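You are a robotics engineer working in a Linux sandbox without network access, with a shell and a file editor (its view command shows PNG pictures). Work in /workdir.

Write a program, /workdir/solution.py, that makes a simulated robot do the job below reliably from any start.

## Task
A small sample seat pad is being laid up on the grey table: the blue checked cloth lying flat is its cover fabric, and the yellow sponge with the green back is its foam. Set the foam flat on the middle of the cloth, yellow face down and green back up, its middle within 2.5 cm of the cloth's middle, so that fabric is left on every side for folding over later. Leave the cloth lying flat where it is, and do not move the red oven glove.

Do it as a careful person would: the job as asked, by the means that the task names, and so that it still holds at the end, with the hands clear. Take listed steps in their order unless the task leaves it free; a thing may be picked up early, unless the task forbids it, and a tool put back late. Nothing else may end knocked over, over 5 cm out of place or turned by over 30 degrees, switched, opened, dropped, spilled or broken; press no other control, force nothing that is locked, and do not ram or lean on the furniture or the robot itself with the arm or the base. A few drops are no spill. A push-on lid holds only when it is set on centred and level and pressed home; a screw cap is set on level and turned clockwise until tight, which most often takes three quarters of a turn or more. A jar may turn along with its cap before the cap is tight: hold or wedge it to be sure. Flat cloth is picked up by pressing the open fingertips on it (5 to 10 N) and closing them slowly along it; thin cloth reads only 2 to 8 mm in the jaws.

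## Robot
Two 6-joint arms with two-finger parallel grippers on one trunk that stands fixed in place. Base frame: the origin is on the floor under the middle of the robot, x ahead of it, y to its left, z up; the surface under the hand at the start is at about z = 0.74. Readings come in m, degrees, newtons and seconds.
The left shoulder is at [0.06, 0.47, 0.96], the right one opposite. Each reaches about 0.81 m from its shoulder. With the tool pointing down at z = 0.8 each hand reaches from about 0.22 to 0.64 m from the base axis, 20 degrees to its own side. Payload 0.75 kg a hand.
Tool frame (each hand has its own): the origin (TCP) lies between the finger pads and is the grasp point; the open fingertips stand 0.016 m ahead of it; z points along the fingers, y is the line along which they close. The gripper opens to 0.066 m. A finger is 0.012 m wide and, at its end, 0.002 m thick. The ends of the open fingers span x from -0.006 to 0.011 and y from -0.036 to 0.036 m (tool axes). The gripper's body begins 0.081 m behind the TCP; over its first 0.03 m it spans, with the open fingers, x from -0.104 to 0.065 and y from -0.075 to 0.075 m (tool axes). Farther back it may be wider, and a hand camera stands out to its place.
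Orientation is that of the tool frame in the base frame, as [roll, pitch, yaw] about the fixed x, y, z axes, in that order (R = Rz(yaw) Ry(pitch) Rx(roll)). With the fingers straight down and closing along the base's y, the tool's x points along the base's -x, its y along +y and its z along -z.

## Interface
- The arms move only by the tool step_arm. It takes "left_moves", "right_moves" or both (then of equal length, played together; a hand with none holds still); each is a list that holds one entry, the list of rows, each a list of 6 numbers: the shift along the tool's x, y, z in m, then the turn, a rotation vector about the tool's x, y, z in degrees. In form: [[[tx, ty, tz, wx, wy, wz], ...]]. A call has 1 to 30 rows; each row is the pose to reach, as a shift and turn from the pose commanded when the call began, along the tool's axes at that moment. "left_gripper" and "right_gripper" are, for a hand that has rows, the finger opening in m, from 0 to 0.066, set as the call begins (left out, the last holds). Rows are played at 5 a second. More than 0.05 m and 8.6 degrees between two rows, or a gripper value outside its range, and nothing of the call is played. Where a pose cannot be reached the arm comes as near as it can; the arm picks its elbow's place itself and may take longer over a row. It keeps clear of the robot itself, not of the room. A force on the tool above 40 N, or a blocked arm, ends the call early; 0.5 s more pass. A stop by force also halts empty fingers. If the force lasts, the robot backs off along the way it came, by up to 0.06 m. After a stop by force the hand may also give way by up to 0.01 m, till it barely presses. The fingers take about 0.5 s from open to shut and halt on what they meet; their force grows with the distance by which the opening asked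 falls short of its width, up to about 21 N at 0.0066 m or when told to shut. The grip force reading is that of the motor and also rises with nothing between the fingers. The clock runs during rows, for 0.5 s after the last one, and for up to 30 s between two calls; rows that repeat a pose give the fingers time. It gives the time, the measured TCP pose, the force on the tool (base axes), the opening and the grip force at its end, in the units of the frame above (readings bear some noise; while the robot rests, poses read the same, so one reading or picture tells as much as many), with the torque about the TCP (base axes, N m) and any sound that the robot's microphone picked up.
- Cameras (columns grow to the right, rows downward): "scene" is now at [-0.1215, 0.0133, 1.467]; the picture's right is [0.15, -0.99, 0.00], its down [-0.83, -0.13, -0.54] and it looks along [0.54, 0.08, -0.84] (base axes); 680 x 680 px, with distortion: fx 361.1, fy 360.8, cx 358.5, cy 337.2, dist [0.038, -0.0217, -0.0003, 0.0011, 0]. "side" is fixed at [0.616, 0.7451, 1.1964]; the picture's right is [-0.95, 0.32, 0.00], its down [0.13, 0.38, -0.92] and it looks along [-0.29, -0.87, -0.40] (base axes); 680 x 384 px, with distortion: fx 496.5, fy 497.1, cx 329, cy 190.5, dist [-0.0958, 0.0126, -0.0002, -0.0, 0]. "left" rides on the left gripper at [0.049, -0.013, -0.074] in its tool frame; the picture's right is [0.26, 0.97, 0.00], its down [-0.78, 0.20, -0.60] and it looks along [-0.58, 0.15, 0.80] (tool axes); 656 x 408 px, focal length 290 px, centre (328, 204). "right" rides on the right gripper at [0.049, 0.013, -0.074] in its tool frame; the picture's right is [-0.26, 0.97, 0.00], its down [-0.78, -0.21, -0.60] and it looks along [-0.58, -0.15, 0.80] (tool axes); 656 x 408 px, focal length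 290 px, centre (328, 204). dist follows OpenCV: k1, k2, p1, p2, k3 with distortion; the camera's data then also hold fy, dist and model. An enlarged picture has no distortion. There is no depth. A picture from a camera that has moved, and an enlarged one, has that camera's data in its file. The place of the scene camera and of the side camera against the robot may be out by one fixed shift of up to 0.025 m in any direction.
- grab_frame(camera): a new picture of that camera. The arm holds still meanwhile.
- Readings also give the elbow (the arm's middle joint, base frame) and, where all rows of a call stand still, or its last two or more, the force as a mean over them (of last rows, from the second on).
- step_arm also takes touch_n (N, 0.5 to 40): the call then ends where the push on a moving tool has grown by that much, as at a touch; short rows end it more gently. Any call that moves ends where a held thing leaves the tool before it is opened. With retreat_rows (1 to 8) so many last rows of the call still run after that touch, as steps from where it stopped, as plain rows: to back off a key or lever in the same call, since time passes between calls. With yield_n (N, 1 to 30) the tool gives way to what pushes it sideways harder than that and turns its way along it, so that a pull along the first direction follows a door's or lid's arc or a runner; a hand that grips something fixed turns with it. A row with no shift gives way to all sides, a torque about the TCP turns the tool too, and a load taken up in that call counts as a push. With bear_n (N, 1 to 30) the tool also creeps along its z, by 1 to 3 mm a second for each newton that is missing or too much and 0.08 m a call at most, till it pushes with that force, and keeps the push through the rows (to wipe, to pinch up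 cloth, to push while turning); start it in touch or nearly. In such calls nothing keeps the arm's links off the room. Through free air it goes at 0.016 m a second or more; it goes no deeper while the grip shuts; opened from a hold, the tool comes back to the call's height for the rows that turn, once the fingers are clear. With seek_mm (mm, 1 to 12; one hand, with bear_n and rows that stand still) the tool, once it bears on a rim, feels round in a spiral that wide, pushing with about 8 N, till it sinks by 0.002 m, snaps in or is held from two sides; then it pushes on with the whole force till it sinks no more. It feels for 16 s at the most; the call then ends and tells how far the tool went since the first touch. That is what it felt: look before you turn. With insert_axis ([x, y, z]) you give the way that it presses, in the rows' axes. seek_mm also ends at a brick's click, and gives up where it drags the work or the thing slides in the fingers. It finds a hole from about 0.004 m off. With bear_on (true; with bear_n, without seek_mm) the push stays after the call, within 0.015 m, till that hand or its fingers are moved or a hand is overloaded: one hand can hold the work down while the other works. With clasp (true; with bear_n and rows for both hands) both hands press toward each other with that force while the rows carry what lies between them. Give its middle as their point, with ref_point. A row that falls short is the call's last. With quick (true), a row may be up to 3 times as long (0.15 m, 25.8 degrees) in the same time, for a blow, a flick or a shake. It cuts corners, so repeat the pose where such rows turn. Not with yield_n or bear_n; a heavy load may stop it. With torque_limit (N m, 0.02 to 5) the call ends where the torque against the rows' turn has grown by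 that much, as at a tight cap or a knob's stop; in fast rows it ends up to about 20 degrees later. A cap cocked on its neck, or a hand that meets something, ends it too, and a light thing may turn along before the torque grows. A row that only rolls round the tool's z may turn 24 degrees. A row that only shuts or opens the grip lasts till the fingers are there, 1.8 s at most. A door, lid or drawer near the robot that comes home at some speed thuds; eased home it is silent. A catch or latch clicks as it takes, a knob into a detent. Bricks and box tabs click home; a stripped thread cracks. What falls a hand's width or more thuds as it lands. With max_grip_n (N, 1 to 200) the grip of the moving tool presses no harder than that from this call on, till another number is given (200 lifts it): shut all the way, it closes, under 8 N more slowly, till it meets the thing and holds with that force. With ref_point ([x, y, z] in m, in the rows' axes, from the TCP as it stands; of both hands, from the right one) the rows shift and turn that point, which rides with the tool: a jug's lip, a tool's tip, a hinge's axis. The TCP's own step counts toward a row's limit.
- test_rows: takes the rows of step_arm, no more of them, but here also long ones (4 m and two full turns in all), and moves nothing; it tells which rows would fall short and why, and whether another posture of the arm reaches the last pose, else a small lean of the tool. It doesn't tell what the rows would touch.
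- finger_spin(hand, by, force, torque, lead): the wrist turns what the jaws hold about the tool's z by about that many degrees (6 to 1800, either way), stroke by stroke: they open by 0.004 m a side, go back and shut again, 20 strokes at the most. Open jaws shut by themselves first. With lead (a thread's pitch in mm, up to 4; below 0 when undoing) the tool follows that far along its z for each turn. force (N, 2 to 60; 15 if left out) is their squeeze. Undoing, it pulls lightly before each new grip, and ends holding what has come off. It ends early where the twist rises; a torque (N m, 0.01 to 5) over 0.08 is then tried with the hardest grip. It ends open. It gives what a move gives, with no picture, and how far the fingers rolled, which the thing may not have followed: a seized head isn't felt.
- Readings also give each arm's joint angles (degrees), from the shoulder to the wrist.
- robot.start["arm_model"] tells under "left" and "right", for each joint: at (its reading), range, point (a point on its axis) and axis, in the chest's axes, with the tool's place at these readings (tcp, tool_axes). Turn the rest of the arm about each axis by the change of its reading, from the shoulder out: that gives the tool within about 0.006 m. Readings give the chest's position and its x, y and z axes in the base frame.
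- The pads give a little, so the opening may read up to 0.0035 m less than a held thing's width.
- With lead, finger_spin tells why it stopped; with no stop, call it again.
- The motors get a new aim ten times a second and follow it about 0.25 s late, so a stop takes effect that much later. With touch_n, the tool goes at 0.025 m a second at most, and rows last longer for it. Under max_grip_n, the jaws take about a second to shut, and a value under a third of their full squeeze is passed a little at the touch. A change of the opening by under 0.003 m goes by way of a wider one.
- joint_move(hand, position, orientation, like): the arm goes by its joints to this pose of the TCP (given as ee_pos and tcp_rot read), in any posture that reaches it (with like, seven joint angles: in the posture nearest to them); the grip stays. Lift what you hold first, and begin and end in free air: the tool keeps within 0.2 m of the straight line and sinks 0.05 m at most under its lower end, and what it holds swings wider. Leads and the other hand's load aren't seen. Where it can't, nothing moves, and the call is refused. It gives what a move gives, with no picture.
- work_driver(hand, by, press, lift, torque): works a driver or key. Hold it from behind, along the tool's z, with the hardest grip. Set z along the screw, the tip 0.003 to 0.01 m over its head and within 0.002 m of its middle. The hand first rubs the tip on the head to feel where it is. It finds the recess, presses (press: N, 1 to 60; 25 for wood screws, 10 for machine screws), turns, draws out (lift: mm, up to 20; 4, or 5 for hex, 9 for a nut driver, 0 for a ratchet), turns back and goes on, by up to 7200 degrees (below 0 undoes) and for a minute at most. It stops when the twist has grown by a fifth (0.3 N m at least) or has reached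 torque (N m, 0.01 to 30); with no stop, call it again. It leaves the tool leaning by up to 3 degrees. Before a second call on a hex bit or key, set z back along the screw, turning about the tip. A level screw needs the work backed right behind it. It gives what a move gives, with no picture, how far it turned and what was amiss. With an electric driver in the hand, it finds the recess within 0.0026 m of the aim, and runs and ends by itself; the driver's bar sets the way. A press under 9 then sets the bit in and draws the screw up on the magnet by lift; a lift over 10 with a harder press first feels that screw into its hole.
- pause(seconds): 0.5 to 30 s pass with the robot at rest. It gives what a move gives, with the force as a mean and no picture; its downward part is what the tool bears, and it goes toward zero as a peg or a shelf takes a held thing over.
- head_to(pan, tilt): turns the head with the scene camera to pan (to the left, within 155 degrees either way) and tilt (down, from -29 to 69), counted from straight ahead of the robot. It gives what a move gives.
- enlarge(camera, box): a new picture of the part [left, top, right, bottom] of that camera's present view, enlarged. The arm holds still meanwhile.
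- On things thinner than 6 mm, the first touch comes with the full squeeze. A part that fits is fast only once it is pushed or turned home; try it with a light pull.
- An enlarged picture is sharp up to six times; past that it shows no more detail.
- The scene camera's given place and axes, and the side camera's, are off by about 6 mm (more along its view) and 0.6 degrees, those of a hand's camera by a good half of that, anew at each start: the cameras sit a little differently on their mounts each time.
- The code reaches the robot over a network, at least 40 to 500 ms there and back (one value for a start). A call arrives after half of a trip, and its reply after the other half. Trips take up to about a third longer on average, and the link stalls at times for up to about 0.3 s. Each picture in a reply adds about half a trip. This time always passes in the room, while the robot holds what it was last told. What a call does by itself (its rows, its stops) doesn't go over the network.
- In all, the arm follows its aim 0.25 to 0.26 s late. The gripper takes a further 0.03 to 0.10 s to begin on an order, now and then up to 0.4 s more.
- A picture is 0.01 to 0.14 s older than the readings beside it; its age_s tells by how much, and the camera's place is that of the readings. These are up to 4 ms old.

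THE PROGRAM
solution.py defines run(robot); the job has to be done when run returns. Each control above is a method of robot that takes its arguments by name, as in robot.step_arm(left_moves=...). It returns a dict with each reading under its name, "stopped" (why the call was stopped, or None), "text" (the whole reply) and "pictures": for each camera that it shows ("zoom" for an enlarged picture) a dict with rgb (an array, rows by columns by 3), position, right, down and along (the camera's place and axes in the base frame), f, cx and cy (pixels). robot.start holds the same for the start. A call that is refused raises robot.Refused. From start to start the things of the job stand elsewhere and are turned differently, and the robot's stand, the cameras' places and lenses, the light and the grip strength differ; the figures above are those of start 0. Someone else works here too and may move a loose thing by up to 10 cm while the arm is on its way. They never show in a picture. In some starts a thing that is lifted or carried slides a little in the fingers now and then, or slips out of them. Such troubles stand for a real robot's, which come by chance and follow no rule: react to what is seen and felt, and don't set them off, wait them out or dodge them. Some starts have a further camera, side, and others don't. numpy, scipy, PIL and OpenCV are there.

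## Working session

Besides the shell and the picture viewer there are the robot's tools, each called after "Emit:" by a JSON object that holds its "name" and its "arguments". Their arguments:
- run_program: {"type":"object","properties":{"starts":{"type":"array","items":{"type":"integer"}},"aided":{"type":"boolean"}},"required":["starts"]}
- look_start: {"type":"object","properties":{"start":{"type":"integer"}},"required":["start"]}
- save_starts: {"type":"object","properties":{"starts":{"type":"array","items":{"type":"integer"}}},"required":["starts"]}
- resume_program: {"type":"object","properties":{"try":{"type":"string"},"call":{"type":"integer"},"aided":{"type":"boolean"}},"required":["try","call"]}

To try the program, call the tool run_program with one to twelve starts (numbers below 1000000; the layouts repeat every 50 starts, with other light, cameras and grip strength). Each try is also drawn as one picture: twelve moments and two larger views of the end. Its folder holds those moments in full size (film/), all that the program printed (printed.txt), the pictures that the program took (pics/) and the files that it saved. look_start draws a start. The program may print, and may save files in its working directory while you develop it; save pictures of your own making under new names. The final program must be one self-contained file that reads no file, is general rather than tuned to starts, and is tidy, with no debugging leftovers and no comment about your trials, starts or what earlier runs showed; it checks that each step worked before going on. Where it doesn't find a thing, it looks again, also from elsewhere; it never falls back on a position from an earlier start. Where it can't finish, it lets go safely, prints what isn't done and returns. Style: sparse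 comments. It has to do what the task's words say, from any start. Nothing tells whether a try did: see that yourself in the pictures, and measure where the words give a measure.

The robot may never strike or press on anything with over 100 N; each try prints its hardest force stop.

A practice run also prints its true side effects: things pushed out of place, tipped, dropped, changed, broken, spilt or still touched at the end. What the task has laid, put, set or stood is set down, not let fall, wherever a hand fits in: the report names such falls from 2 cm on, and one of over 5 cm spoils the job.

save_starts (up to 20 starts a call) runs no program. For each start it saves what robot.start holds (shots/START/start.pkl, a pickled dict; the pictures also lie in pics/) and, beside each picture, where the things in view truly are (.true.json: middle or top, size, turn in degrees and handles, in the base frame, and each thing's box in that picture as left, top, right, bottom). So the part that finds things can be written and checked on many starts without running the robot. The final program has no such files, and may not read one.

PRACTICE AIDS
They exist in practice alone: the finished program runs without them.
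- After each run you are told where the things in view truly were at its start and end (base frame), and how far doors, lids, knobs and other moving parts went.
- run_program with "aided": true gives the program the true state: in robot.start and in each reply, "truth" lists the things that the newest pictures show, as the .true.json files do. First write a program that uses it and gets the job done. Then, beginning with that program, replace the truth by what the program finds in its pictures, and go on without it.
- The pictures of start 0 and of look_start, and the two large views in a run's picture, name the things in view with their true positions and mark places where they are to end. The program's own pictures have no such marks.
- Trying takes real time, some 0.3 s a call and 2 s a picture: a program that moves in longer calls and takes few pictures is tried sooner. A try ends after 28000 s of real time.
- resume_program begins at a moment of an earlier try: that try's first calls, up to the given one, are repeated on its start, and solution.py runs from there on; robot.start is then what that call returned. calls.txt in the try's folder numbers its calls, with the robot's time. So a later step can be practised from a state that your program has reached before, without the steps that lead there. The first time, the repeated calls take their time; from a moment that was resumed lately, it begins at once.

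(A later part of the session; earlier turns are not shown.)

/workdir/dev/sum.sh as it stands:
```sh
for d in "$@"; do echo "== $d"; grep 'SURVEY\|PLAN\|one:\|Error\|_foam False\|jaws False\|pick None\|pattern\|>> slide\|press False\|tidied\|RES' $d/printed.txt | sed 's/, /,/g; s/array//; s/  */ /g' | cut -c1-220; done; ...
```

Emit:
{"name": "run_program", "arguments": {"starts": [46,2,60,75], "aided": true}}

```text
start 46: the program ran to its end; ended at 133 s after 107 calls; force stops 0; side effects: none; picture: runs/017_start46/film.png
truly, at the start (base frame, m): sponge middle [0.395, -0.017, 0.756]; staff table top [0.48, -0.175, 0.74], turned 90.0 degrees; tea towel middle [0.419, -0.099, 0.751], its own corners [[0.585, -0.206, 0.741], [0.583, -0.201, 0.743], [0.577, -0.203, 0.744], [0.572, -0.203, 0.746]], 24% lying open; oven glove middle [0.618, 0.007, 0.754], turned 90.0 degrees
truly, at the end (base frame, m): sponge middle [0.419, -0.101, 0.76]; staff table top [0.48, -0.175, 0.74], turned 90.0 degrees; tea towel middle [0.407, -0.103, 0.744], its own corners [[0.542, -0.251, 0.741], [0.542, -0.247, 0.743], [0.535, -0.247, 0.744], [0.529, -0.247, 0.746]], 26% lying open
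                                                                                                                                                                                                                                                                                                                                                                                                                                                                                                                                                                                                                                                                                                                                                                                                                                                                                                                                                                                                                                                                                                                                                                                                                                                                                                                                                                                                                                                                                                                                                                                                                                                                                                                                                                                                                                                                                                                                                                                                                                                                                                                                                                                                                                                                                                                                                                                                                                                                                                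                                                                                                  .

start 2: the program ran to its end; ended at 109 s after 90 calls; force stops 0; side effects: none; picture: runs/017_start2/film.png
truly, at the start (base frame, m): sponge middle [0.298, 0.003, 0.756]; staff table top [0.48, -0.125, 0.74], turned 90.0 degrees; tea towel middle [0.418, -0.051, 0.751], its own corners [[0.585, -0.161, 0.741], [0.583, -0.156, 0.743], [0.577, -0.158, 0.744], [0.572, -0.158, 0.746]], 25% lying open; oven glove middle [0.618, 0.064, 0.754], turned 90.0 degrees
truly, at the end (base frame, m): sponge middle [0.421, -0.056, 0.76]; staff table top [0.48, -0.125, 0.74], turned 90.0 degrees; tea towel middle [0.419, -0.061, 0.744], its own corners [[0.594, -0.155, 0.741], [0.592, -0.15, 0.744], [0.586, -0.153, 0.746], [0.582, -0.151, 0.747]], 25% lying open
                                                                                                                                                                                                                                                                                                                                                                                                                                                                                                                                                                                                                                                                                                                                                                                                                                                                                                                                                                                                                                                                                                                                                                                                                                                                                                                                                                                                                                                                                                                                                         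                                                                                                                                                                                                                                                                                                                                                                                                                                                                                                                                                                                                                                                                                                                                                                                                                                                                                                                                                                                                                                         .

start 60: the program ran to its end; ended at 99 s after 81 calls; force stops 0; side effects: none; picture: runs/017_start60/film.png
truly, at the start (base frame, m): sponge middle [0.404, -0.01, 0.756]; staff table top [0.43, -0.175, 0.74], turned 90.0 degrees; tea towel middle [0.371, -0.099, 0.749], its own corners [[0.538, -0.208, 0.741], [0.536, -0.204, 0.743], [0.53, -0.205, 0.744], [0.525, -0.205, 0.746]], 25% lying open; oven glove middle [0.568, 0.059, 0.754], turned 90.0 degrees
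truly, at the end (base frame, m): sponge middle [0.373, -0.088, 0.76]; staff table top [0.43, -0.175, 0.74], turned 90.0 degrees; tea towel middle [0.375, -0.102, 0.744], its own corners [[0.544, -0.209, 0.741], [0.542, -0.206, 0.743], [0.535, -0.207, 0.744], [0.531, -0.207, 0.746]], 25% lying open
                                                                                                                                                                                                                                                                                                                                                                                                                                                                                                                                                                                                                                                                                                                                                                                                                                                                                                                                                                                                                                                                                                                                                                                                                                                                                                                                                                                                                                                                                                                                                                                                                                                                                                                                                                                                                                                                                                                                                                                                                                                                                                                                                                                   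                                                                                                                                                                                                                                                                                                                                                                                                               .

start 75: the program ran to its end; ended at 183 s after 164 calls; force stops 0; side effects: none; picture: runs/017_start75/film.png
truly, at the start (base frame, m): staff table top [0.428, 0.18, 0.74], turned 135.0 degrees; oven glove middle [0.356, 0.448, 0.754], turned 135.0 degrees; tea towel middle [0.332, 0.192, 0.752], its own corners [[0.526, 0.23, 0.741], [0.521, 0.232, 0.743], [0.517, 0.226, 0.744], [0.514, 0.223, 0.746]], 25% lying open
truly, at the end (base frame, m): sponge middle [0.23, 0.285, 0.756]; staff table top [0.428, 0.18, 0.74], turned 135.0 degrees; oven glove middle [0.356, 0.448, 0.754], turned 135.0 degrees; tea towel middle [0.343, 0.184, 0.743], its own corners [[0.537, 0.228, 0.741], [0.534, 0.228, 0.743], [0.531, 0.222, 0.744], [0.527, 0.219, 0.746]], 25% lying open
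                                                                                                                                                                                                                                                                                                                                                                                                                                                                                                                                                                                                                                                                                                                                                                                                                                                                                                                                                                                                                                                                                                                                                                                                                                                                                                                                                                                                                                                                                                                                                                                                                                                                                                                                                                                                                                                                                                                                                                                                                                                                                                                                                                                                                                                                                                                                                                                                                                                                                                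                                                                                                  .
```

```bash
cd /workdir; sh dev/sum.sh runs/017_* | head -200
```

```text
== runs/017_start2
SURVEY cloth [ 0.4072 -0.0401] -1.0 [160. 112.] rel [-124.7 50.7] bare 0.0 true [-120. 54. 5.] | S[0.298,0.003,0.756] yaw90 top0.772 C[0.418,-0.051,0.751] top0.785 open0.25
>> slide_cloth (Job Scene [-0.0012 -0.0706])
SURVEY cloth [ 0.398 -0.0931] 7.4 [155. 113.] rel [-126.2 77.5] bare 0.27 true [-122. 84. 8.] | S[0.288,-0.021,0.756] yaw91 top0.772 C[0.41,-0.105,0.748] top0.786 open0.25
PLAN plan_draw ('left',135,0,([0.2582,0.0885]),0,10) cpu 0.0
 = pattern_match 0.9625
SURVEY cloth [ 0.3891 -0.0956] 8.8 [163. 114.] rel [-124.7 181.6] bare 0.99 true [-128. 186. 13.] | S[0.279,0.08,0.756] yaw87 top0.772 C[0.407,-0.106,0.743] top0.762 open0.26
PLAN plan_carry ('right',-139,0,([ 0.3891,-0.0956]),12,55) cpu 0.0
SURVEY cloth [ 0.3892 -0.0956] 8.8 [163. 114.] rel [-3.9 -0.8] bare 0.99 true [ 1. 4. 17.] | S[0.408,-0.102,0.76] yaw104 top0.776 C[0.407,-0.106,0.743] top0.762 open0.26
>> slide_cloth (Job Scene [0.018 0.0554])
SURVEY cloth [ 0.3985 -0.0585] 6.7 [163. 113.] rel [-1.5 3.2] bare 0.99 true [ 2. 5. 16.] | S[0.418,-0.064,0.76] yaw102 top0.776 C[0.416,-0.069,0.744] top0.773 open0.26
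>> slide_cloth (Job Scene [0.0087 0.0184])
SURVEY cloth [ 0.4021 -0.0501] 5.6 [163. 113.] rel [-3.8 2.4] bare 1.0 true [ 2. 5. 16.] | S[0.421,-0.056,0.76] yaw101 top0.776 C[0.419,-0.061,0.744] top0.777 open0.25
Done: the foam lies on the middle of the cloth.
== runs/017_start46
SURVEY cloth [ 0.4169 -0.0963] -0.3 [163. 112.] rel [-31.1 75.7] bare 0.13 true [-24. 82. 5.] | S[0.395,-0.017,0.756] yaw90 top0.772 C[0.419,-0.099,0.751] top0.785 open0.24
>> slide_cloth (Job Scene [-0.0002 -0.0439])
SURVEY cloth [ 0.4166 -0.1314] 0.8 [160. 115.] rel [-28.9 92.9] bare 0.4 true [-21. 100. 7.] | S[0.397,-0.035,0.756] yaw89 top0.772 C[0.418,-0.135,0.749] top0.785 open0.24
PLAN plan_draw None cpu 0.0
>> slide_cloth (Job Scene [ 0.0004 -0.03 ])
SURVEY cloth [ 0.4179 -0.1573] 1.3 [159. 115.] rel [-42.5 109.1] bare 0.58 true [-35. 116. 8.] | S[0.385,-0.045,0.756] yaw109 top0.772 C[0.42,-0.161,0.748] top0.787 open0.24
PLAN plan_draw ('left',65,15,([0.3731,0.0468]),0,1) cpu 0.0
 = pattern_match 0.9775
SURVEY cloth [ 0.4179 -0.1572] 1.5 [160. 115.] rel [-44.8 201.5] bare 1.0 true [-38. 211. 12.] | S[0.383,0.05,0.756] yaw110 top0.772 C[0.421,-0.161,0.744] top0.772 open0.25
PLAN plan_carry ('right',-114,0,([ 0.4179,-0.1572]),-19,56) cpu 0.0
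SURVEY cloth [ 0.4157 -0.1591] 2.1 [163. 114.] rel [ 4.4 11.7] bare 0.99 true [12. 15. 18.] | S[0.432,-0.146,0.761] yaw93 top0.777 C[0.42,-0.161,0.743] top0.767 open0.25
>> slide_cloth (Job Scene [0.0012 0.0628])
SURVEY cloth [ 0.4041 -0.1019] -13.7 [162. 113.] rel [ 7.2 13.6] bare 1.0 true [17. 14. 16.] | S[0.423,-0.089,0.76] yaw77 top0.776 C[0.406,-0.103,0.744] top0.771 open0.26
PLAN plan_carry ('right',-148,0,([ 0.4041,-0.1019]),-1,51) cpu 0.0
SURVEY cloth [ 0.4044 -0.1022] -13.6 [162. 113.] rel [3. 2.2] bare 1.0 true [12. 2. 16.] | S[0.419,-0.101,0.76] yaw80 top0.776 C[0.407,-0.103,0.744] top0.771 open0.26
>> slide_cloth (Job Scene [0.0125 0.0058])
Not done: the cloth's edge is out of reach.
SURVEY cloth [ 0.4043 -0.1021] -13.6 [162. 113.] rel [3.1 2.2] bare 1.0 true [12. 2. 16.] | S[0.419,-0.101,0.76] yaw80 top0.776 C[0.407,-0.103,0.744] top0.771 open0.26
>> slide_cloth (Job Scene [0.0126 0.0058])
Not tidied up: the cloth's edge is out of reach.
== runs/017_start60
SURVEY cloth [ 0.3737 -0.104 ] -0.2 [165. 112.] rel [32. 83.] bare 0.23 true [33. 89. 7.] | S[0.404,-0.01,0.756] yaw90 top0.772 C[0.371,-0.099,0.749] top0.781 open0.25
>> slide_cloth (Job Scene [-0.0001 -0.0366])
SURVEY cloth [ 0.3724 -0.132 ] -0.2 [165. 114.] rel [33.7 84.5] bare 0.27 true [30. 92. 9.] | S[0.402,-0.036,0.758] yaw92 top0.775 C[0.372,-0.128,0.749] top0.783 open0.25
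PLAN plan_draw None cpu 0.0
>> slide_cloth (Job Scene [-0.0001 -0.0357])
SURVEY cloth [ 0.372 -0.1605] 1.3 [165. 115.] rel [ 30.7 100.6] bare 0.47 true [ 29. 108. 8.] | S[0.402,-0.049,0.756] yaw91 top0.772 C[0.373,-0.157,0.748] top0.786 open0.25
PLAN plan_draw ('left',136,30,([0.4006,0.0351]),0,11) cpu 0.0
 = pattern_match 0.9783
SURVEY cloth [ 0.372 -0.1601] 1.0 [165. 115.] rel [ 34.3 189.4] bare 1.0 true [ 31. 197. 12.] | S[0.405,0.041,0.756] yaw90 top0.772 C[0.374,-0.156,0.744] top0.765 open0.25
PLAN plan_carry ('right',-135,0,([ 0.372 ,-0.1601]),1,45) cpu 0.0
SURVEY cloth [ 0.3736 -0.1616] 1.6 [165. 113.] rel [-4.5 8.5] bare 1.0 true [-1. 13. 18.] | S[0.371,-0.144,0.761] yaw94 top0.777 C[0.372,-0.157,0.743] top0.768 open0.25
>> slide_cloth (Job Scene [0.0001 0.0575])
SURVEY cloth [ 0.378 -0.1078] 1.1 [165. 113.] rel [-6.2 9.3] bare 0.99 true [-2. 14. 16.] | S[0.373,-0.088,0.76] yaw93 top0.776 C[0.375,-0.102,0.744] top0.771 open0.25
Done: the foam lies on the middle of the cloth.
== runs/017_start75
SURVEY cloth [0.3092 0.1956] 45.9 [159. 110.] rel None bare 0.0 true False C[0.332,0.192,0.752] top0.779 open0.25
>> slide_cloth (Job Scene [ 0.0646 -0.0626])
SURVEY cloth [0.366 0.1327] 49.0 [155. 115.] rel [-111.9 99.4] bare 0.82 true [-105. 93. 10.] | S[0.288,0.221,0.756] yaw138 top0.772 C[0.393,0.128,0.746] top0.782 open0.25
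PLAN plan_draw ('left',-176,0,([0.2495,0.2969]),0,-4) cpu 0.0
 = pick None
SURVEY cloth [0.366 0.1327] 49.0 [155. 115.] rel [-112.2 99.1] bare 0.82 true [-105. 93. 10.] | S[0.288,0.221,0.756] yaw138 top0.772 C[0.393,0.128,0.746] top0.782 open0.25
PLAN plan_draw ('left',-175,0,([0.2493,0.2966]),0,-4) cpu 0.0
 = pick None
SURVEY cloth [0.366 0.1327] 48.9 [155. 115.] rel [-111.8 99.5] bare 0.82 true [-105. 93. 10.] | S[0.288,0.221,0.756] yaw138 top0.772 C[0.393,0.128,0.746] top0.782 open0.25
PLAN plan_draw ('left',-176,0,([0.2497,0.2971]),0,-4) cpu 0.0
 = pick None
SURVEY cloth [0.366 0.1328] 48.9 [155. 115.] rel [-111.7 99.5] bare 0.82 true [-105. 93. 10.] | S[0.288,0.221,0.756] yaw138 top0.772 C[0.393,0.128,0.746] top0.782 open0.25
PLAN plan_draw ('left',-176,0,([0.2498,0.2971]),0,-4) cpu 0.1
 = pick None
SURVEY cloth [0.3661 0.1328] 48.9 [155. 115.] rel [-112.3 99. ] bare 0.82 true [-105. 93. 10.] | S[0.288,0.221,0.756] yaw138 top0.772 C[0.393,0.128,0.746] top0.782 open0.25
PLAN plan_draw ('left',-176,0,([0.2494,0.2966]),0,-4) cpu 0.0
 = pick None
SURVEY cloth [0.366 0.1327] 49.0 [155. 115.] rel [-112.1 99.1] bare 0.82 true [-105. 93. 10.] | S[0.288,0.221,0.756] yaw138 top0.772 C[0.393,0.128,0.746] top0.782 open0.25
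PLAN plan_draw ('left',-175,0,([0.2494,0.2967]),0,-4) cpu 0.0
 = pick None
SURVEY cloth [0.366 0.1328] 49.0 [155. 115.] rel [-111.7 99.6] bare 0.82 true [-105. 93. 10.] | S[0.288,0.221,0.756] yaw138 top0.772 C[0.393,0.128,0.746] top0.782 open0.25
PLAN plan_draw ('left',-176,0,([0.2498,0.2972]),0,-4) cpu 0.0
 = pick None
SURVEY cloth [0.366 0.1327] 49.0 [155. 115.] rel [-111.9 99.4] bare 0.82 true [-105. 93. 10.] | S[0.288,0.221,0.756] yaw138 top0.772 C[0.393,0.128,0.746] top0.782 open0.25
PLAN plan_draw ('left',-176,0,([0.2496,0.297 ]),0,-4) cpu 0.1
 = pick None
SURVEY cloth [0.366 0.1327] 49.0 [155. 115.] rel [-113. 98.2] bare 0.82 true [-105. 93. 10.] | S[0.288,0.221,0.756] yaw138 top0.772 C[0.393,0.128,0.746] top0.782 open0.25
PLAN plan_draw ('left',-177,0,([0.2485,0.2957]),0,-4) cpu 0.0
 = pick None
SURVEY cloth [0.366 0.1328] 49.0 [155. 115.] rel [-99.2 87.4] bare 0.8 true [-105. 93. 10.] | S[0.288,0.221,0.756] yaw138 top0.772 C[0.393,0.128,0.746] top0.782 open0.25
PLAN plan_draw ('left',-175,0,([0.2606,0.31 ]),0,-1) cpu 0.0
 = pick None
SURVEY cloth [0.366 0.1327] 49.0 [155. 115.] rel [-111.7 99.5] bare 0.82 true [-105. 93. 10.] | S[0.288,0.221,0.756] yaw138 top0.772 C[0.393,0.128,0.746] top0.782 open0.25
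PLAN plan_draw ('left',-176,0,([0.2498,0.2971]),0,-4) cpu 0.0
 = pick None
Not done: the foam and the cloth did not come to lie in their places.
SURVEY cloth [0.366 0.1327] 49.0 [155. 115.] rel [-112.4 98.8] bare 0.82 true [-105. 93. 10.] | S[0.288,0.221,0.756] yaw138 top0.772 C[0.393,0.128,0.746] top0.782 open0.25
>> slide_cloth (Job Scene [-0.0568 0.0629])
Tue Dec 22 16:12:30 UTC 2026
```

```bash
cd /workdir; cat dev/p1_see.py
```

```text
"""Set the foam (a sponge), green back up, on the middle of the checked cloth."""
from dataclasses import dataclass, replace
from itertools import permutations, product

import cv2
import numpy as np
from scipy import ndimage
from scipy.optimize import least_squares
from scipy.spatial.transform import Rotation

TABLE_Z = 0.74
CLOTH_HALF = np.array([0.165, 0.115])
CLOTH_THICK = 0.006
FOAM_HALF = np.array([0.0475, 0.0323])
FOAM_THICK = 0.032
FOAM_BACK = 0.006
FOAM_CORNER = 0.009
OPEN = 0.066
TIP = np.array([0.004, 0.0, 0.016])
PAD = np.array([0.004, 0.0, 0.006])
UP = np.array([0.0, 0.0, 1.0])
CORNERS = np.array([[1, 1], [1, -1], [-1, -1], [-1, 1]])

BITE = 0.019
GRIP_DEPTH = 0.012
SQUEEZE = 0.018
HOLD_N = 1.2
LIFT = 0.038
CLEAR_Z = TABLE_Z + 0.12
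BOTH_HANDS = np.array([0.36, 0.0])
HEM = 0.025
PRESS_N = 6
FARTHEST_SLIDE = 0.2
NEAR_ENOUGH = 0.013

# Maps are views from above of this part of the room; rows run along y, columns along x.
MAP_FROM = np.array([0.05, -0.60])
MAP_TO = np.array([0.90, 0.70])
CELL = 0.002
GRID = np.stack(np.meshgrid(*(np.arange(a, b, CELL) for a, b in zip(MAP_FROM, MAP_TO))), -1)


class Unfinished(Exception):
    pass


def unit(degrees):
    return np.array([np.cos(np.radians(degrees)), np.sin(np.radians(degrees))])


def bearing(vector):
    return float(np.degrees(np.arctan2(vector[1], vector[0])))


def wrap(degrees, period=360):
    return (degrees + period / 2) % period - period / 2


def turn(vector):
    return Rotation.from_rotvec(vector, degrees=True).as_matrix()


def turn_vector(matrix):
    return Rotation.from_matrix(matrix).as_rotvec(degrees=True)


def at_height(xy, z):
    xy = np.asarray(xy, float)
    return np.concatenate([xy, np.broadcast_to(z, xy.shape[:-1])[..., None]], -1)


def morph(mask, operation, radius):
    kernel = cv2.getStructuringElement(cv2.MORPH_ELLIPSE, (2 * round(radius) + 1,) * 2)
    return cv2.morphologyEx(mask.astype(np.uint8), operation, kernel) > 0


def grow(mask, radius):
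    return morph(mask, cv2.MORPH_DILATE, radius)


def largest(mask):
    labels, count = ndimage.label(mask)
    return labels == 1 + np.bincount(labels.ravel())[1:].argmax() if count else mask


def rim(mask):
    return mask & ~ndimage.binary_erosion(mask, border_value=1)


def outside(excess):
    """Signed distance from a box, given how far a point lies beyond each of its faces."""
    return np.linalg.norm(np.maximum(excess, 0), axis=-1) + np.minimum(excess.max(-1), 0)


@dataclass
class Slab:
    """A level, oblong thing; yaw is the bearing of its long side."""
    xy: np.ndarray
    yaw: float
    half: np.ndarray
    top: float

    def local(self, xy):
        return (xy - self.xy) @ np.array([unit(self.yaw), unit(self.yaw + 90)]).T

    def world(self, local):
        return self.xy + local @ np.array([unit(self.yaw), unit(self.yaw + 90)])

    def distance(self, xy, corner=0.0):
        return outside(np.abs(self.local(xy)) - self.half + corner) - corner

    def moved_like(self, before, after):
        return Slab(self.xy + after.xy - before.xy, self.yaw + after.yaw - before.yaw, self.half, self.top + after.top - before.top)

    def points(self, margin=0.0):
        steps = np.linspace(-1, 1, 15)
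        return self.world(np.stack(np.meshgrid(steps, steps), -1).reshape(-1, 2) * (self.half + margin))


class View:
    """A picture with its camera's geometry, sorted by colour."""

    def __init__(self, picture):
        self.origin = np.array(picture["position"], float)
        self.axes = np.array([picture[key] for key in ("right", "down", "along")], float).T
        self.lens = np.array([[picture["f"], 0, picture["cx"] - 0.5],
                              [0, picture.get("fy", picture["f"]), picture["cy"] - 0.5], [0, 0, 1]])
        self.rgb = np.ascontiguousarray(picture["rgb"], np.uint8)
        if picture.get("dist") is not None:
            self.rgb = cv2.undistort(self.rgb, self.lens, np.array(picture["dist"], float))
        self.sort_colours()

    def sort_colours(self):
        image = cv2.GaussianBlur(self.rgb.astype(np.float32), (0, 0), 0.8)
        some = image[::4, ::4].reshape(-1, 3)
        low = some.min(1)
        pale = some[(low >= 0.5 * some.max(1)) & (low >= 0.6 * np.percentile(low, 95))]
        image /= np.median(pale if len(pale) else some, 0) + 1
        hue, saturation, self.value = cv2.split(cv2.cvtColor(image, cv2.COLOR_RGB2HSV))
        r, g, b = cv2.split(image)

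        def colour(middle, spread, least_saturation, least_chroma, strength):
            core = ((abs(wrap(hue - middle)) < spread) & (saturation > least_saturation)
                    & (saturation * self.value > least_chroma))
            core = morph(core, cv2.MORPH_OPEN, 1)
            nearby = cv2.blur(strength * core, (9, 9)) / (cv2.blur(np.float32(core), (9, 9)) + 1e-6)
            return grow(core, 3) & (strength > 0.5 * nearby)

        self.green = colour(130, 35, 0.28, 0.03, g - np.maximum(r, b))
        self.yellow = colour(50, 12, 0.36, 0.12, np.minimum(r, g) - b)
        self.blue = colour(223, 12, 0.45, 0.15, b - np.maximum(r, g))
        self.red = colour(0, 12, 0.6, 0.15, r - np.maximum(g, b))
        self.bluish = b > 1.12 * np.maximum(r, g) + 0.02
        self.dark = (self.value < 0.42) & ~(self.green | self.yellow | self.blue | self.red)

    def pixels(self, points):
        seen = (points - self.origin) @ self.axes @ self.lens.T
        return seen[..., :2] / np.maximum(seen[..., 2:], 1e-6)

    def rays(self, pixels):
        rays = at_height(pixels, 1.0) @ np.linalg.inv(self.lens).T @ self.axes.T
        return rays / np.linalg.norm(rays, axis=-1, keepdims=True)

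    def sample(self, image, points, beyond=0.0):
        pixels = self.pixels(points)
        return ndimage.map_coordinates(np.float32(image), [pixels[..., 1], pixels[..., 0]], order=1, cval=beyond)

    def takes_in(self, points):
        return self.sample(np.ones_like(self.value), points).min() > 0.5

    def map(self, mask, z, beyond=0.0):
        return self.sample(mask, at_height(GRID, z), beyond) > 0.5

    def cloth_map(self, z):
        checks = largest(morph(self.map(self.blue, z), cv2.MORPH_CLOSE, 0.016 / CELL))
        return checks | (grow(checks, 0.012 / CELL) & self.map(self.bluish & ~self.dark, z))


def find_cloth(view):
    z = TABLE_Z + CLOTH_THICK / 2
    mask = ndimage.binary_fill_holes(view.cloth_map(z))
    if mask.sum() * CELL ** 2 < 2 * CLOTH_HALF.prod():
        return None
    unseen = grow(morph(view.map(view.dark, z, 1.0), cv2.MORPH_OPEN, 4), 6)
    hull = cv2.convexHull(np.argwhere(mask)[:, ::-1].astype(np.int32))
    edge = rim(cv2.fillConvexPoly(np.zeros(mask.shape, np.uint8), hull, 1) > 0)
    edge = GRID[edge & grow(mask, 2) & ~unseen & ~grow(view.map(view.red, z), 10)]
    if len(edge) < 50:
        return None
    middle, _, yaw = cv2.minAreaRect(np.float32(GRID[mask] * 1000))

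    def misfit(q):
        return np.r_[Slab(q[:2], q[2], q[3:], z).distance(edge), q[3:] - CLOTH_HALF]

    fits = [least_squares(misfit, [middle[0] / 1000, middle[1] / 1000, guess, *CLOTH_HALF],
                          x_scale=[0.01, 0.01, 3, 0.01, 0.01], loss="soft_l1", f_scale=0.005) for guess in (yaw, yaw + 90)]
    best = min(fits, key=lambda fit: fit.cost).x
    return Slab(best[:2], wrap(best[2], 180), best[3:], z)


def search_foam(view):
    """The rough place of the foam, which may lie partly under the cloth."""
    top = TABLE_Z + FOAM_THICK
    green, yellow = view.map(view.green, top), view.map(view.yellow, top)
    seen = largest(grow(green | yellow, 3)) & (green | yellow)
    if seen.sum() < 30:
        return None
    open_table = ~(seen | view.cloth_map(top) | morph(view.map(view.dark, top, 1.0), cv2.MORPH_OPEN, 4))
    row, column = np.argwhere(seen).mean(0).astype(int)
    near = np.s_[max(row - 80, 0):row + 80, max(column - 80, 0):column + 80]
    on_back = np.float32(2.0 * green - yellow - open_table)[near]
    on_side = np.float32(2.0 * yellow + green - open_table)[near]
    slant = (view.origin[:2] - GRID[row, column]) * FOAM_THICK / (view.origin[2] - TABLE_Z)
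    patch = np.stack(np.meshgrid(*[np.arange(-45, 46) * CELL] * 2), -1)
    best, foam = -np.inf, None
    for yaw in range(0, 180, 5):
        layers = [Slab(slant * k, yaw, FOAM_HALF, top).distance(patch, FOAM_CORNER) < 0 for k in (0, 0.5, 1)]
        score = (cv2.filter2D(on_back, -1, np.float32(layers[0]))
                 + cv2.filter2D(on_side, -1, np.float32((layers[1] | layers[2]) & ~layers[0])))
        if score.max() > best:
            best = score.max()
            foam = Slab(GRID[near].reshape(-1, 2)[score.argmax()], yaw, FOAM_HALF, top)
    return foam


def ray_gaps(origin, rays, foam, depth):
    """By how much each ray misses the foam's top `depth` metres; negative where it runs through them."""
    def gap(lengths):
        points = origin + rays[:, None] * lengths[..., None]
        excess = np.stack([foam.distance(points[..., :2], FOAM_CORNER),
                           abs(points[..., 2] - foam.top + depth / 2) - depth / 2], -1)
        return outside(excess + 0.002) - 0.002

    lengths = (rays @ (at_height(foam.xy, foam.top) - origin))[:, None]
    for span in (0.06, 0.015, 0.004, 0.001):
        tried = lengths + np.linspace(-span, span, 9)
        gaps = gap(tried)
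        lengths = np.take_along_axis(tried, gaps.argmin(1)[:, None], 1)
    return gaps.min(1)


def fit_foam(view, guess, pivot=None):
    """Fit the foam's shape to its outline.

    For a hand camera, pivot is the TCP: the foam's height and the hand's unread lean about it are fitted too.
    Returns the foam and the lean, or None twice.
    """
    green = ndimage.binary_fill_holes(view.green)
    whole = morph(green | view.yellow, cv2.MORPH_CLOSE, 3)
    whole = ndimage.binary_fill_holes(largest(grow(whole, 5)) & whole)
    outlines = []
    for mask, depth in ((green & whole, FOAM_BACK), (whole, FOAM_THICK)):
        pixels = np.argwhere(rim(mask))[:, ::-1]
        if len(pixels) > 20:
            outlines.append((view.rays(pixels[::1 + len(pixels) // 90 * 2]), depth))
    if not outlines:
        return None, None
    centre = view.origin if pivot is None else pivot
    freedom = np.array([0.03, 0.03, 5.0] + ([0.0] * 3 if pivot is None else [0.004, 2.5, 2.5]))

    def model(q):
        q = q * freedom
        return Slab(guess.xy + q[:2], guess.yaw + q[2], FOAM_HALF, guess.top + q[3]), turn([q[4], q[5], 0])

    def gaps(q):
        foam, lean = model(q)
        origin = centre + lean @ (view.origin - centre)
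        return np.concatenate([ray_gaps(origin, rays @ lean.T, foam, depth) for rays, depth in outlines])

    def misfit(q, blur):
        # An outline well inside the shape is only the edge of something in front of it.
        gap = gaps(q) / blur
        return np.r_[gap / np.sqrt(1 + np.where(gap < 0, gap ** 2, gap / 2)), q]

    def refine(q, blur):
        return least_squares(misfit, q, args=(blur,), max_nfev=15, xtol=1e-3, ftol=1e-3)

    rough = [refine(np.r_[step * unit(guess.yaw), np.zeros(4)], 0.004) for step in (-1, 0, 1)]
    q = refine(min(rough, key=lambda fit: fit.cost).x, 0.001).x
    gap = gaps(q)
    if np.mean(gap > 0.004) > 0.1 or np.mean(abs(gap) < 0.002) < 0.25:
        return None, None
    return model(q)


def find_foam(view):
    """The foam, or None, and the share of its green back that shows."""
    guess = search_foam(view)
    foam = guess and fit_foam(view, guess)[0]
    if foam is None:
        return None, 0.0
    return foam, float(view.sample(view.green, at_height(foam.points(-0.004), foam.top)).mean())


def pattern_match(before, after, foam):
    """How well the cloth's checks, away from the foam, line up in two views: near 1 if it has not moved."""
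    z = TABLE_Z + CLOTH_THICK
    shown = ~grow(~(before.cloth_map(z) & after.cloth_map(z)), 5) & (foam.distance(GRID) > 0.05)
    shades = [np.log(view.sample(view.value, at_height(GRID, z)) + 0.1) for view in (before, after)]
    first, second = ((shade - cv2.blur(shade, (9, 9)))[shown] for shade in shades)
    return first @ second / (np.linalg.norm(first) * np.linalg.norm(second) + 1e-9)


def camera_shift(view, position, axes):
    """How far a hand camera sits from its given place (tool axes), going by the open fingertips in its view."""
    brightness = np.log(view.value + 0.1)
    shifts = np.stack(np.meshgrid(*[np.arange(-32, 32.1, 0.5)] * 2), -1).reshape(-1, 1, 2)
    camera_side = np.sign((view.origin - position) @ axes[:, 1])
    tips, found = [], []
    for side in (-1, 1):
        ridge = (0.0225, -0.021) if side == camera_side else (0.0157, -0.0106)
        outline = np.array([[x, side * OPEN / 2, z] for x, z in (ridge, (0.0088, 0.016), (0, 0.016), (-0.004, -0.008))])
        outline = position + outline @ axes.T
        corners = view.pixels(outline)
        edge, normals = [], []
        for a, b in zip(corners, corners[1:]):
            normal = unit(bearing(b - a) + 90)
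            edge.extend(np.linspace(a, b, 14)[1:-1])
            normals.extend([1.5 * normal * np.sign(normal @ (a - corners.mean(0)))] * 12)
        outer, inner = (ndimage.map_coordinates(brightness, (shifts + edge + way * np.array(normals)).T[::-1],
                                                order=1, mode="nearest") for way in (1, -1))
        score = np.sqrt(np.maximum(outer - inner, 0)).mean(0)
        if score.max() < 0.5:
            return None
        tips.append(outline[1:3].mean(0))
        found.append(view.pixels(tips[-1]) + shifts[score.argmax(), 0])
    return least_squares(lambda q: np.r_[(view.pixels(np.array(tips) - axes @ q) - found).ravel(), q / 0.004],
                         np.zeros(3), x_scale=0.001).x
```

```bash
cd /workdir; cat dev/p2_arm.py; cat dev/spy.py dev/spy2.py dev/quiet.py dev/mk.sh dev/sum.sh dev/log.sh
```

```text
def tool_axes(facing, tilt):
    """Fingers down, the hand camera toward the bearing `facing`, the wrist leaning that way by `tilt`."""
    return Rotation.from_euler("ZXY", [facing, 180, -tilt], degrees=True).as_matrix()


def tool_pose(xy, z, facing, tilt, part=PAD):
    """The TCP's pose that brings that part of the fingers to the place."""
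    axes = tool_axes(facing, tilt)
    return at_height(xy, z) - axes @ part, axes


class Arm:
    LINK, HAND = 0.302, 0.200
    LOWEST_ELBOW = 9.0
    # How far friction makes each moving joint trail its aim.
    JOINT_LAG = np.radians([0.12, 1.0, 0.45, 0.16, 0.21, 0.18])

    def __init__(self, robot, readings, name):
        self.robot, self.readings, self.name = robot, readings, name
        self.model = readings["arm_model"][name]
        self.shoulder = np.add(readings["chest position"], self.model["point"][1])
        side = np.sign(self.shoulder[1])
        self.parked = np.array([0.33, 0.38 * side, 0.98]), tool_axes(110 * side, 0)
        self.lag = np.zeros(6)
        self.lean = np.eye(3)
        self.camera_shift = None

    @property
    def position(self):
        return np.array(self.readings[f"{self.name}_ee_pos"], float)

    @property
    def read_axes(self):
        return Rotation.from_euler("xyz", self.readings[f"{self.name}_tcp_rot"], degrees=True).as_matrix()

    @property
    def axes(self):
        return self.lean @ self.read_axes

    @property
    def joints(self):
        return np.radians(np.delete(self.readings[f"{self.name}_joint angles"], 2))

    @property
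    def opening(self):
        return self.readings[f"{self.name}_gripper_width"]

    @property
    def squeeze(self):
        return self.readings[f"{self.name}_gripper_force"]

    def place_of(self, part):
        return self.position + self.axes @ part

    def reaches(self, position, axes, spare=0.02):
        """A quick estimate: the pose is within the arm's span and leaves the wrist well bent."""
        wrist = position - self.HAND * axes[:, 2] - self.shoulder
        span = np.array([np.hypot(*wrist[:2]), wrist[2]])
        stretch = np.linalg.norm(span - self.LINK * unit(max(self.LOWEST_ELBOW, bearing(span))))
        forearm = bearing(span) - np.degrees(np.arccos(min(np.linalg.norm(span) / 2 / self.LINK, 1)))
        bend = forearm - bearing([axes[:2, 2] @ unit(bearing(wrist)), axes[2, 2]])
        roll = wrap(bearing(axes[:, 0]) - bearing(-wrist))
        return stretch < self.LINK - spare and span[0] > 0.2 and bend > 10 and abs(roll) < 125

    def can_follow(self, poses):
        rows = [np.r_[(position - self.position) @ self.read_axes, turn_vector(self.read_axes.T @ axes)].tolist()
                for position, axes in poses]
        return "fall short" not in self.robot.test_rows(**{f"{self.name}_moves": [rows]})["text"]

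    def jacobian(self, joints):
        rotation, shift, axes, points = np.eye(3), np.zeros(3), [], []
        links = (np.delete(self.model[key], 2, 0) for key in ("axis", "point", "at"))
        for angle, axis, point, at in zip(np.degrees(joints), *links):
            axes.append(rotation @ axis)
            points.append(rotation @ point + shift)
            rotation = rotation @ turn(axis * (angle - at))
            shift = points[-1] - rotation @ point
        return np.hstack([np.cross(axes, rotation @ self.model["tcp"] + shift - points), axes]).T

    def joint_change(self, joints, shift, twist):
        return np.linalg.lstsq(self.jacobian(joints), np.r_[shift, np.radians(twist)], rcond=0.005)[0]

    def rows(self, position, axes, speed):
        """Rows along a straight line, each aimed ahead by the lag of the joints that it moves."""
        shift, twist = position - self.position, turn_vector(self.lean.T @ axes @ self.read_axes.T)
        count = int(np.clip(max(np.linalg.norm(shift) * 5 / speed, np.linalg.norm(twist) / 7) + 1, 1, 22))
        joints = self.joints
        first = self.jacobian(joints) @ self.lag
        frame = turn(np.degrees(first[3:])) @ self.read_axes
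        rows = [np.zeros(6)]
        for done in np.linspace(0, 1, count + 1):
            change = self.joint_change(joints, shift / count, twist / count)
            joints = joints + change * (done > 0)
            self.lag = np.clip(self.lag + 20 * count * change, -self.JOINT_LAG, self.JOINT_LAG)
            lead = self.jacobian(joints) @ self.lag
            aim = turn(np.degrees(lead[3:])) @ turn(twist * done) @ self.read_axes
            row = np.r_[frame.T @ (shift * done + lead[:3] - first[:3]), turn_vector(frame.T @ aim)]
            step = row - rows[-1]
            parts = int(max(np.linalg.norm(step[:3]) / 0.049, np.linalg.norm(step[3:]) / 8.5)) + 1
            rows.extend(np.linspace(rows[-1], row, parts + 1)[1:])
        return np.array(rows[1:31]).tolist()

    def play(self, rows, opening=None, **options):
        if opening is not None:
            options[f"{self.name}_gripper"] = opening
        self.readings.update(self.robot.step_arm(**{f"{self.name}_moves": [rows]}, **options))
        if self.readings["stopped"]:
            self.lag = np.zeros(6)
        return not self.readings["stopped"]

    def move(self, position, axes=None, speed=0.15, within=0.03, **options):
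        """Move straight, and again while still not within that distance. False after a stop."""
        axes = self.axes if axes is None else axes
        for _ in range(3):
            if not self.play(self.rows(position, axes, speed), **options):
                return False
            off_turn = np.linalg.norm(turn_vector(axes @ self.axes.T))
            if np.linalg.norm(position - self.position) < within and off_turn < 8:
                return True
        return np.linalg.norm(position - self.position) < 0.03

    def rise(self, z, speed=0.15):
        if self.position[2] < z - 0.015:
            self.move(at_height(self.position[:2], z), speed=speed)

    def set_fingers(self, opening):
        still = [[0.0] * 6] * 3
        return self.play(still, opening) or self.play(still, opening)

    def press(self, force):
        return self.play([[0.0] * 6] * 12, bear_n=force) and self.place_of(TIP)[2] < TABLE_Z + 0.02

    def look(self):
        view = View(self.robot.grab_frame(camera=self.name)["pictures"][self.name])
        if self.camera_shift is None and self.opening > OPEN - 0.001:
            self.camera_shift = camera_shift(view, self.position, self.read_axes)
        if self.camera_shift is not None:
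            view.origin += self.read_axes @ self.camera_shift
        return view

    def see_foam(self, guess):
        foam, lean = fit_foam(self.look(), guess, self.position)
        if foam is not None:
            self.lean = turn((turn_vector(self.lean) + turn_vector(lean)) / 2)
        return foam

    def sees_foam_in_jaws(self):
        view = self.look()
        between = np.array([self.place_of(PAD + [0, y, 0]) for y in np.linspace(-0.005, 0.005, 5)])
        return view.sample(grow(view.green | view.yellow, 8), between).mean() > 0.5

    def holds_foam(self):
        return self.squeeze > HOLD_N and self.sees_foam_in_jaws()

    def bring(self, position, axes, speed):
        """Move with the foam in the fingers. Soft foam can set off a false stop, so look before giving up."""
        for _ in range(3):
            arrived = self.move(position, axes, speed=speed, within=0.008)
            if not self.holds_foam():
                return False
            if arrived:
                return True
        return False

    def let_go(self, z):
        """Lower what is held until the TCP is at that height, open and draw back."""
        for _ in range(2):
            if self.position[2] > z + 0.004 and self.squeeze > HOLD_N:
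                self.move(at_height(self.position[:2], z), speed=0.04)
        self.set_fingers(OPEN)
        self.move(self.position + 0.01 * self.axes[:, 0] + 0.05 * UP, speed=0.08)


# ---------------- dev only ----------------
import pickle as _pk, time as _time
np.set_printoptions(precision=4, suppress=True, linewidth=220)


class Spy:
    def __init__(s, robot):
        s.r = robot; s.start = robot.start; s.Refused = robot.Refused; s.n = 0; s.truth = {}; s.last = {k: v for k, v in robot.start.items() if k != 'pictures'}
        s.note(robot.start)
    def note(s, rep):
        for x in rep.get('truth') or []: s.truth[x['name']] = x
    def tr(s):
        o = ''
        if 'sponge' in s.truth:
            t = s.truth['sponge']; c = np.array(t['corners']); e = max((c[1] - c[0], c[2] - c[1]), key=lambda v: np.hypot(*v[:2]))
            o += f" | S{t['centre']} yaw{bearing(e) % 180:.0f} top{t['top_z']}"
        if 'tea towel' in s.truth:
            t = s.truth['tea towel']; o += f" C{t['centre']} top{t['top_z']} open{t['lies_open']}"
        return o
    def peek(s, p, half=0.12, cam='side'):
        pic = s.start['pictures'].get(cam)
        if pic is None: return
        d = np.array(p) - pic['position']; z = d @ pic['along']; u = np.array([d @ pic['right'], d @ pic['down']]) / z * pic['f'] + [pic['cx'], pic['cy']]; h = half / z * pic['f']
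        H, W = pic['rgb'].shape[:2]
        try: s.enlarge(camera=cam, box=[int(max(0, u[0] - h)), int(max(0, u[1] - h * H / W)), int(min(W, u[0] + h)), int(min(H, u[1] + h * H / W))])
        except Exception as e: print('peek', e)
    def __getattr__(s, name):
        f = getattr(s.r, name)
        def g(**kw):
            s.n += 1
            rep = f(**kw); s.note(rep); s.last.update({k: v for k, v in rep.items() if k != 'pictures'})
            o = f"  #{s.n} {name}"
            if name == 'step_arm':
                o = f"  #{s.n} t{rep['time_s']}"
                for h in ('left', 'right'):
                    if h + '_moves' in kw:
                        o += f" {h[0]} n{len(kw[h + '_moves'][0])} p{rep[h + '_ee_pos']} r{rep[h + '_tcp_rot']} F{rep[h + '_ft_force']} w{rep[h + '_gripper_width']} g{rep[h + '_gripper_force']}"
            if name == 'test_rows': o += ' ' + rep['text'][:150]
            if rep.get('pictures'):
                _pk.dump(dict(s.last, pictures=rep['pictures']), open(f"c{s.n:03d}_{kw.get('camera')}.pkl", 'wb')); o += ' ' + str(kw.get('camera'))
            print((o + s.tr()).replace(', ', ','), rep['stopped'] or '')
            return rep
        return g


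def _trace(owner, name, args=False):
    f = owner[name] if isinstance(owner, dict) else getattr(owner, name)
    def fmt(r):
        if isinstance(r, Slab): return f"<{r.xy} yaw{r.yaw:.1f} top{r.top:.4f}>"
        if isinstance(r, tuple): return '(' + ' '.join(map(fmt, r)) + ')'
        if isinstance(r, np.ndarray) and r.shape == (3, 3): return 'rv' + str(turn_vector(r).round(1))
        if isinstance(r, np.ndarray) and r.size > 12: return 'arr'
        if isinstance(r, Arm): return r.name
        if isinstance(r, (float, np.floating)): return f"{r:.4f}"
        return str(r) if r is None or isinstance(r, (int, bool, np.bool_, np.ndarray, str)) else type(r).__name__
    def g(*a, **k):
        if args: print('>>', name, fmt(a))
        r = f(*a, **k); print('  =', name, fmt(r)); return r
    if isinstance(owner, dict): owner[name] = g
    else: setattr(owner, name, g)


for _n in ('fit_foam', 'camera_shift', 'pattern_match'):
    _trace(globals(), _n)


for _n in ('carry', 'draw_out', 'pick', 'slide_cloth', 'give_up'):
    _trace(Job, _n, True)
for _n in ('sees_foam_in_jaws', 'holds_foam', 'press'):
    _trace(Arm, _n)
def _plan(name):
    f = globals()[name]
    def g(*a, **k):
        t = _time.process_time(); p = f(*a, **k)
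        print('PLAN', name, p and (p.grip.arm.name, round(bearing(p.grip.pose(a[0].foam)[1][:, 0])), p.grip.tilt, p.goal.xy, round(wrap(p.goal.yaw - a[0].foam.yaw)), round(p.cost)), f'cpu {_time.process_time() - t:.1f}'); return p
    globals()[name] = g
_plan('plan_carry'); _plan('plan_draw')
_sv = Job.survey
def _sv2(s, *a, **k):
    c = _sv(s, *a, **k); t = getattr(s.robot, 'truth', {})
    print('SURVEY', 'cloth', c.cloth.xy, round(c.cloth.yaw, 1), (c.cloth.half * 1000).round(), 'rel', c.foam and ((c.foam.xy - c.cloth.xy) * 1000).round(1), 'bare', round(c.bare, 2), 'true', 'sponge' in t and (np.subtract(t['sponge']['centre'], t['tea towel']['centre']) * 1000).round(), s.robot.tr()); return c
Job.survey = _sv2
_mv = Arm.move
def _mv2(s, p, *a, **k):
    r = _mv(s, p, *a, **k); print('     move err mm', ((s.position - p) * 1000).round(1)); return r
Arm.move = _mv2
_run = run
def run(robot):
    _run(Spy(robot))
_run2 = run
def run(robot):
    _run2(robot); print(' ' * 2600 + '.')
cd /workdir; cat dev/p1_see.py dev/p2_arm.py dev/p3_job.py "$@" > solution.py; python3 -m py_compile solution.py; date
for d in "$@"; do echo "== $d"; grep 'SURVEY\|PLAN\|one:\|Error\|_foam False\|jaws False\|pick None\|pattern\|>> slide\|press False\|tidied\|RES' $d/printed.txt | sed 's/, /,/g; s/array//; s/  */ /g' | cut -c1-220; done; date
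grep -v '^ *\.\?$' $1/printed.txt | sed 's/ open0.2[0-9]//; s/; the commanded pose is now the measured one//; s/ F\[[^]]*\]//g; s/stopped in row//' | cut -c1-220 | grep -v 'grab_frame\|enlarge\|^LAG\|find_cloth\|bare_share\|rv\[0. 0. 0.\]'
```

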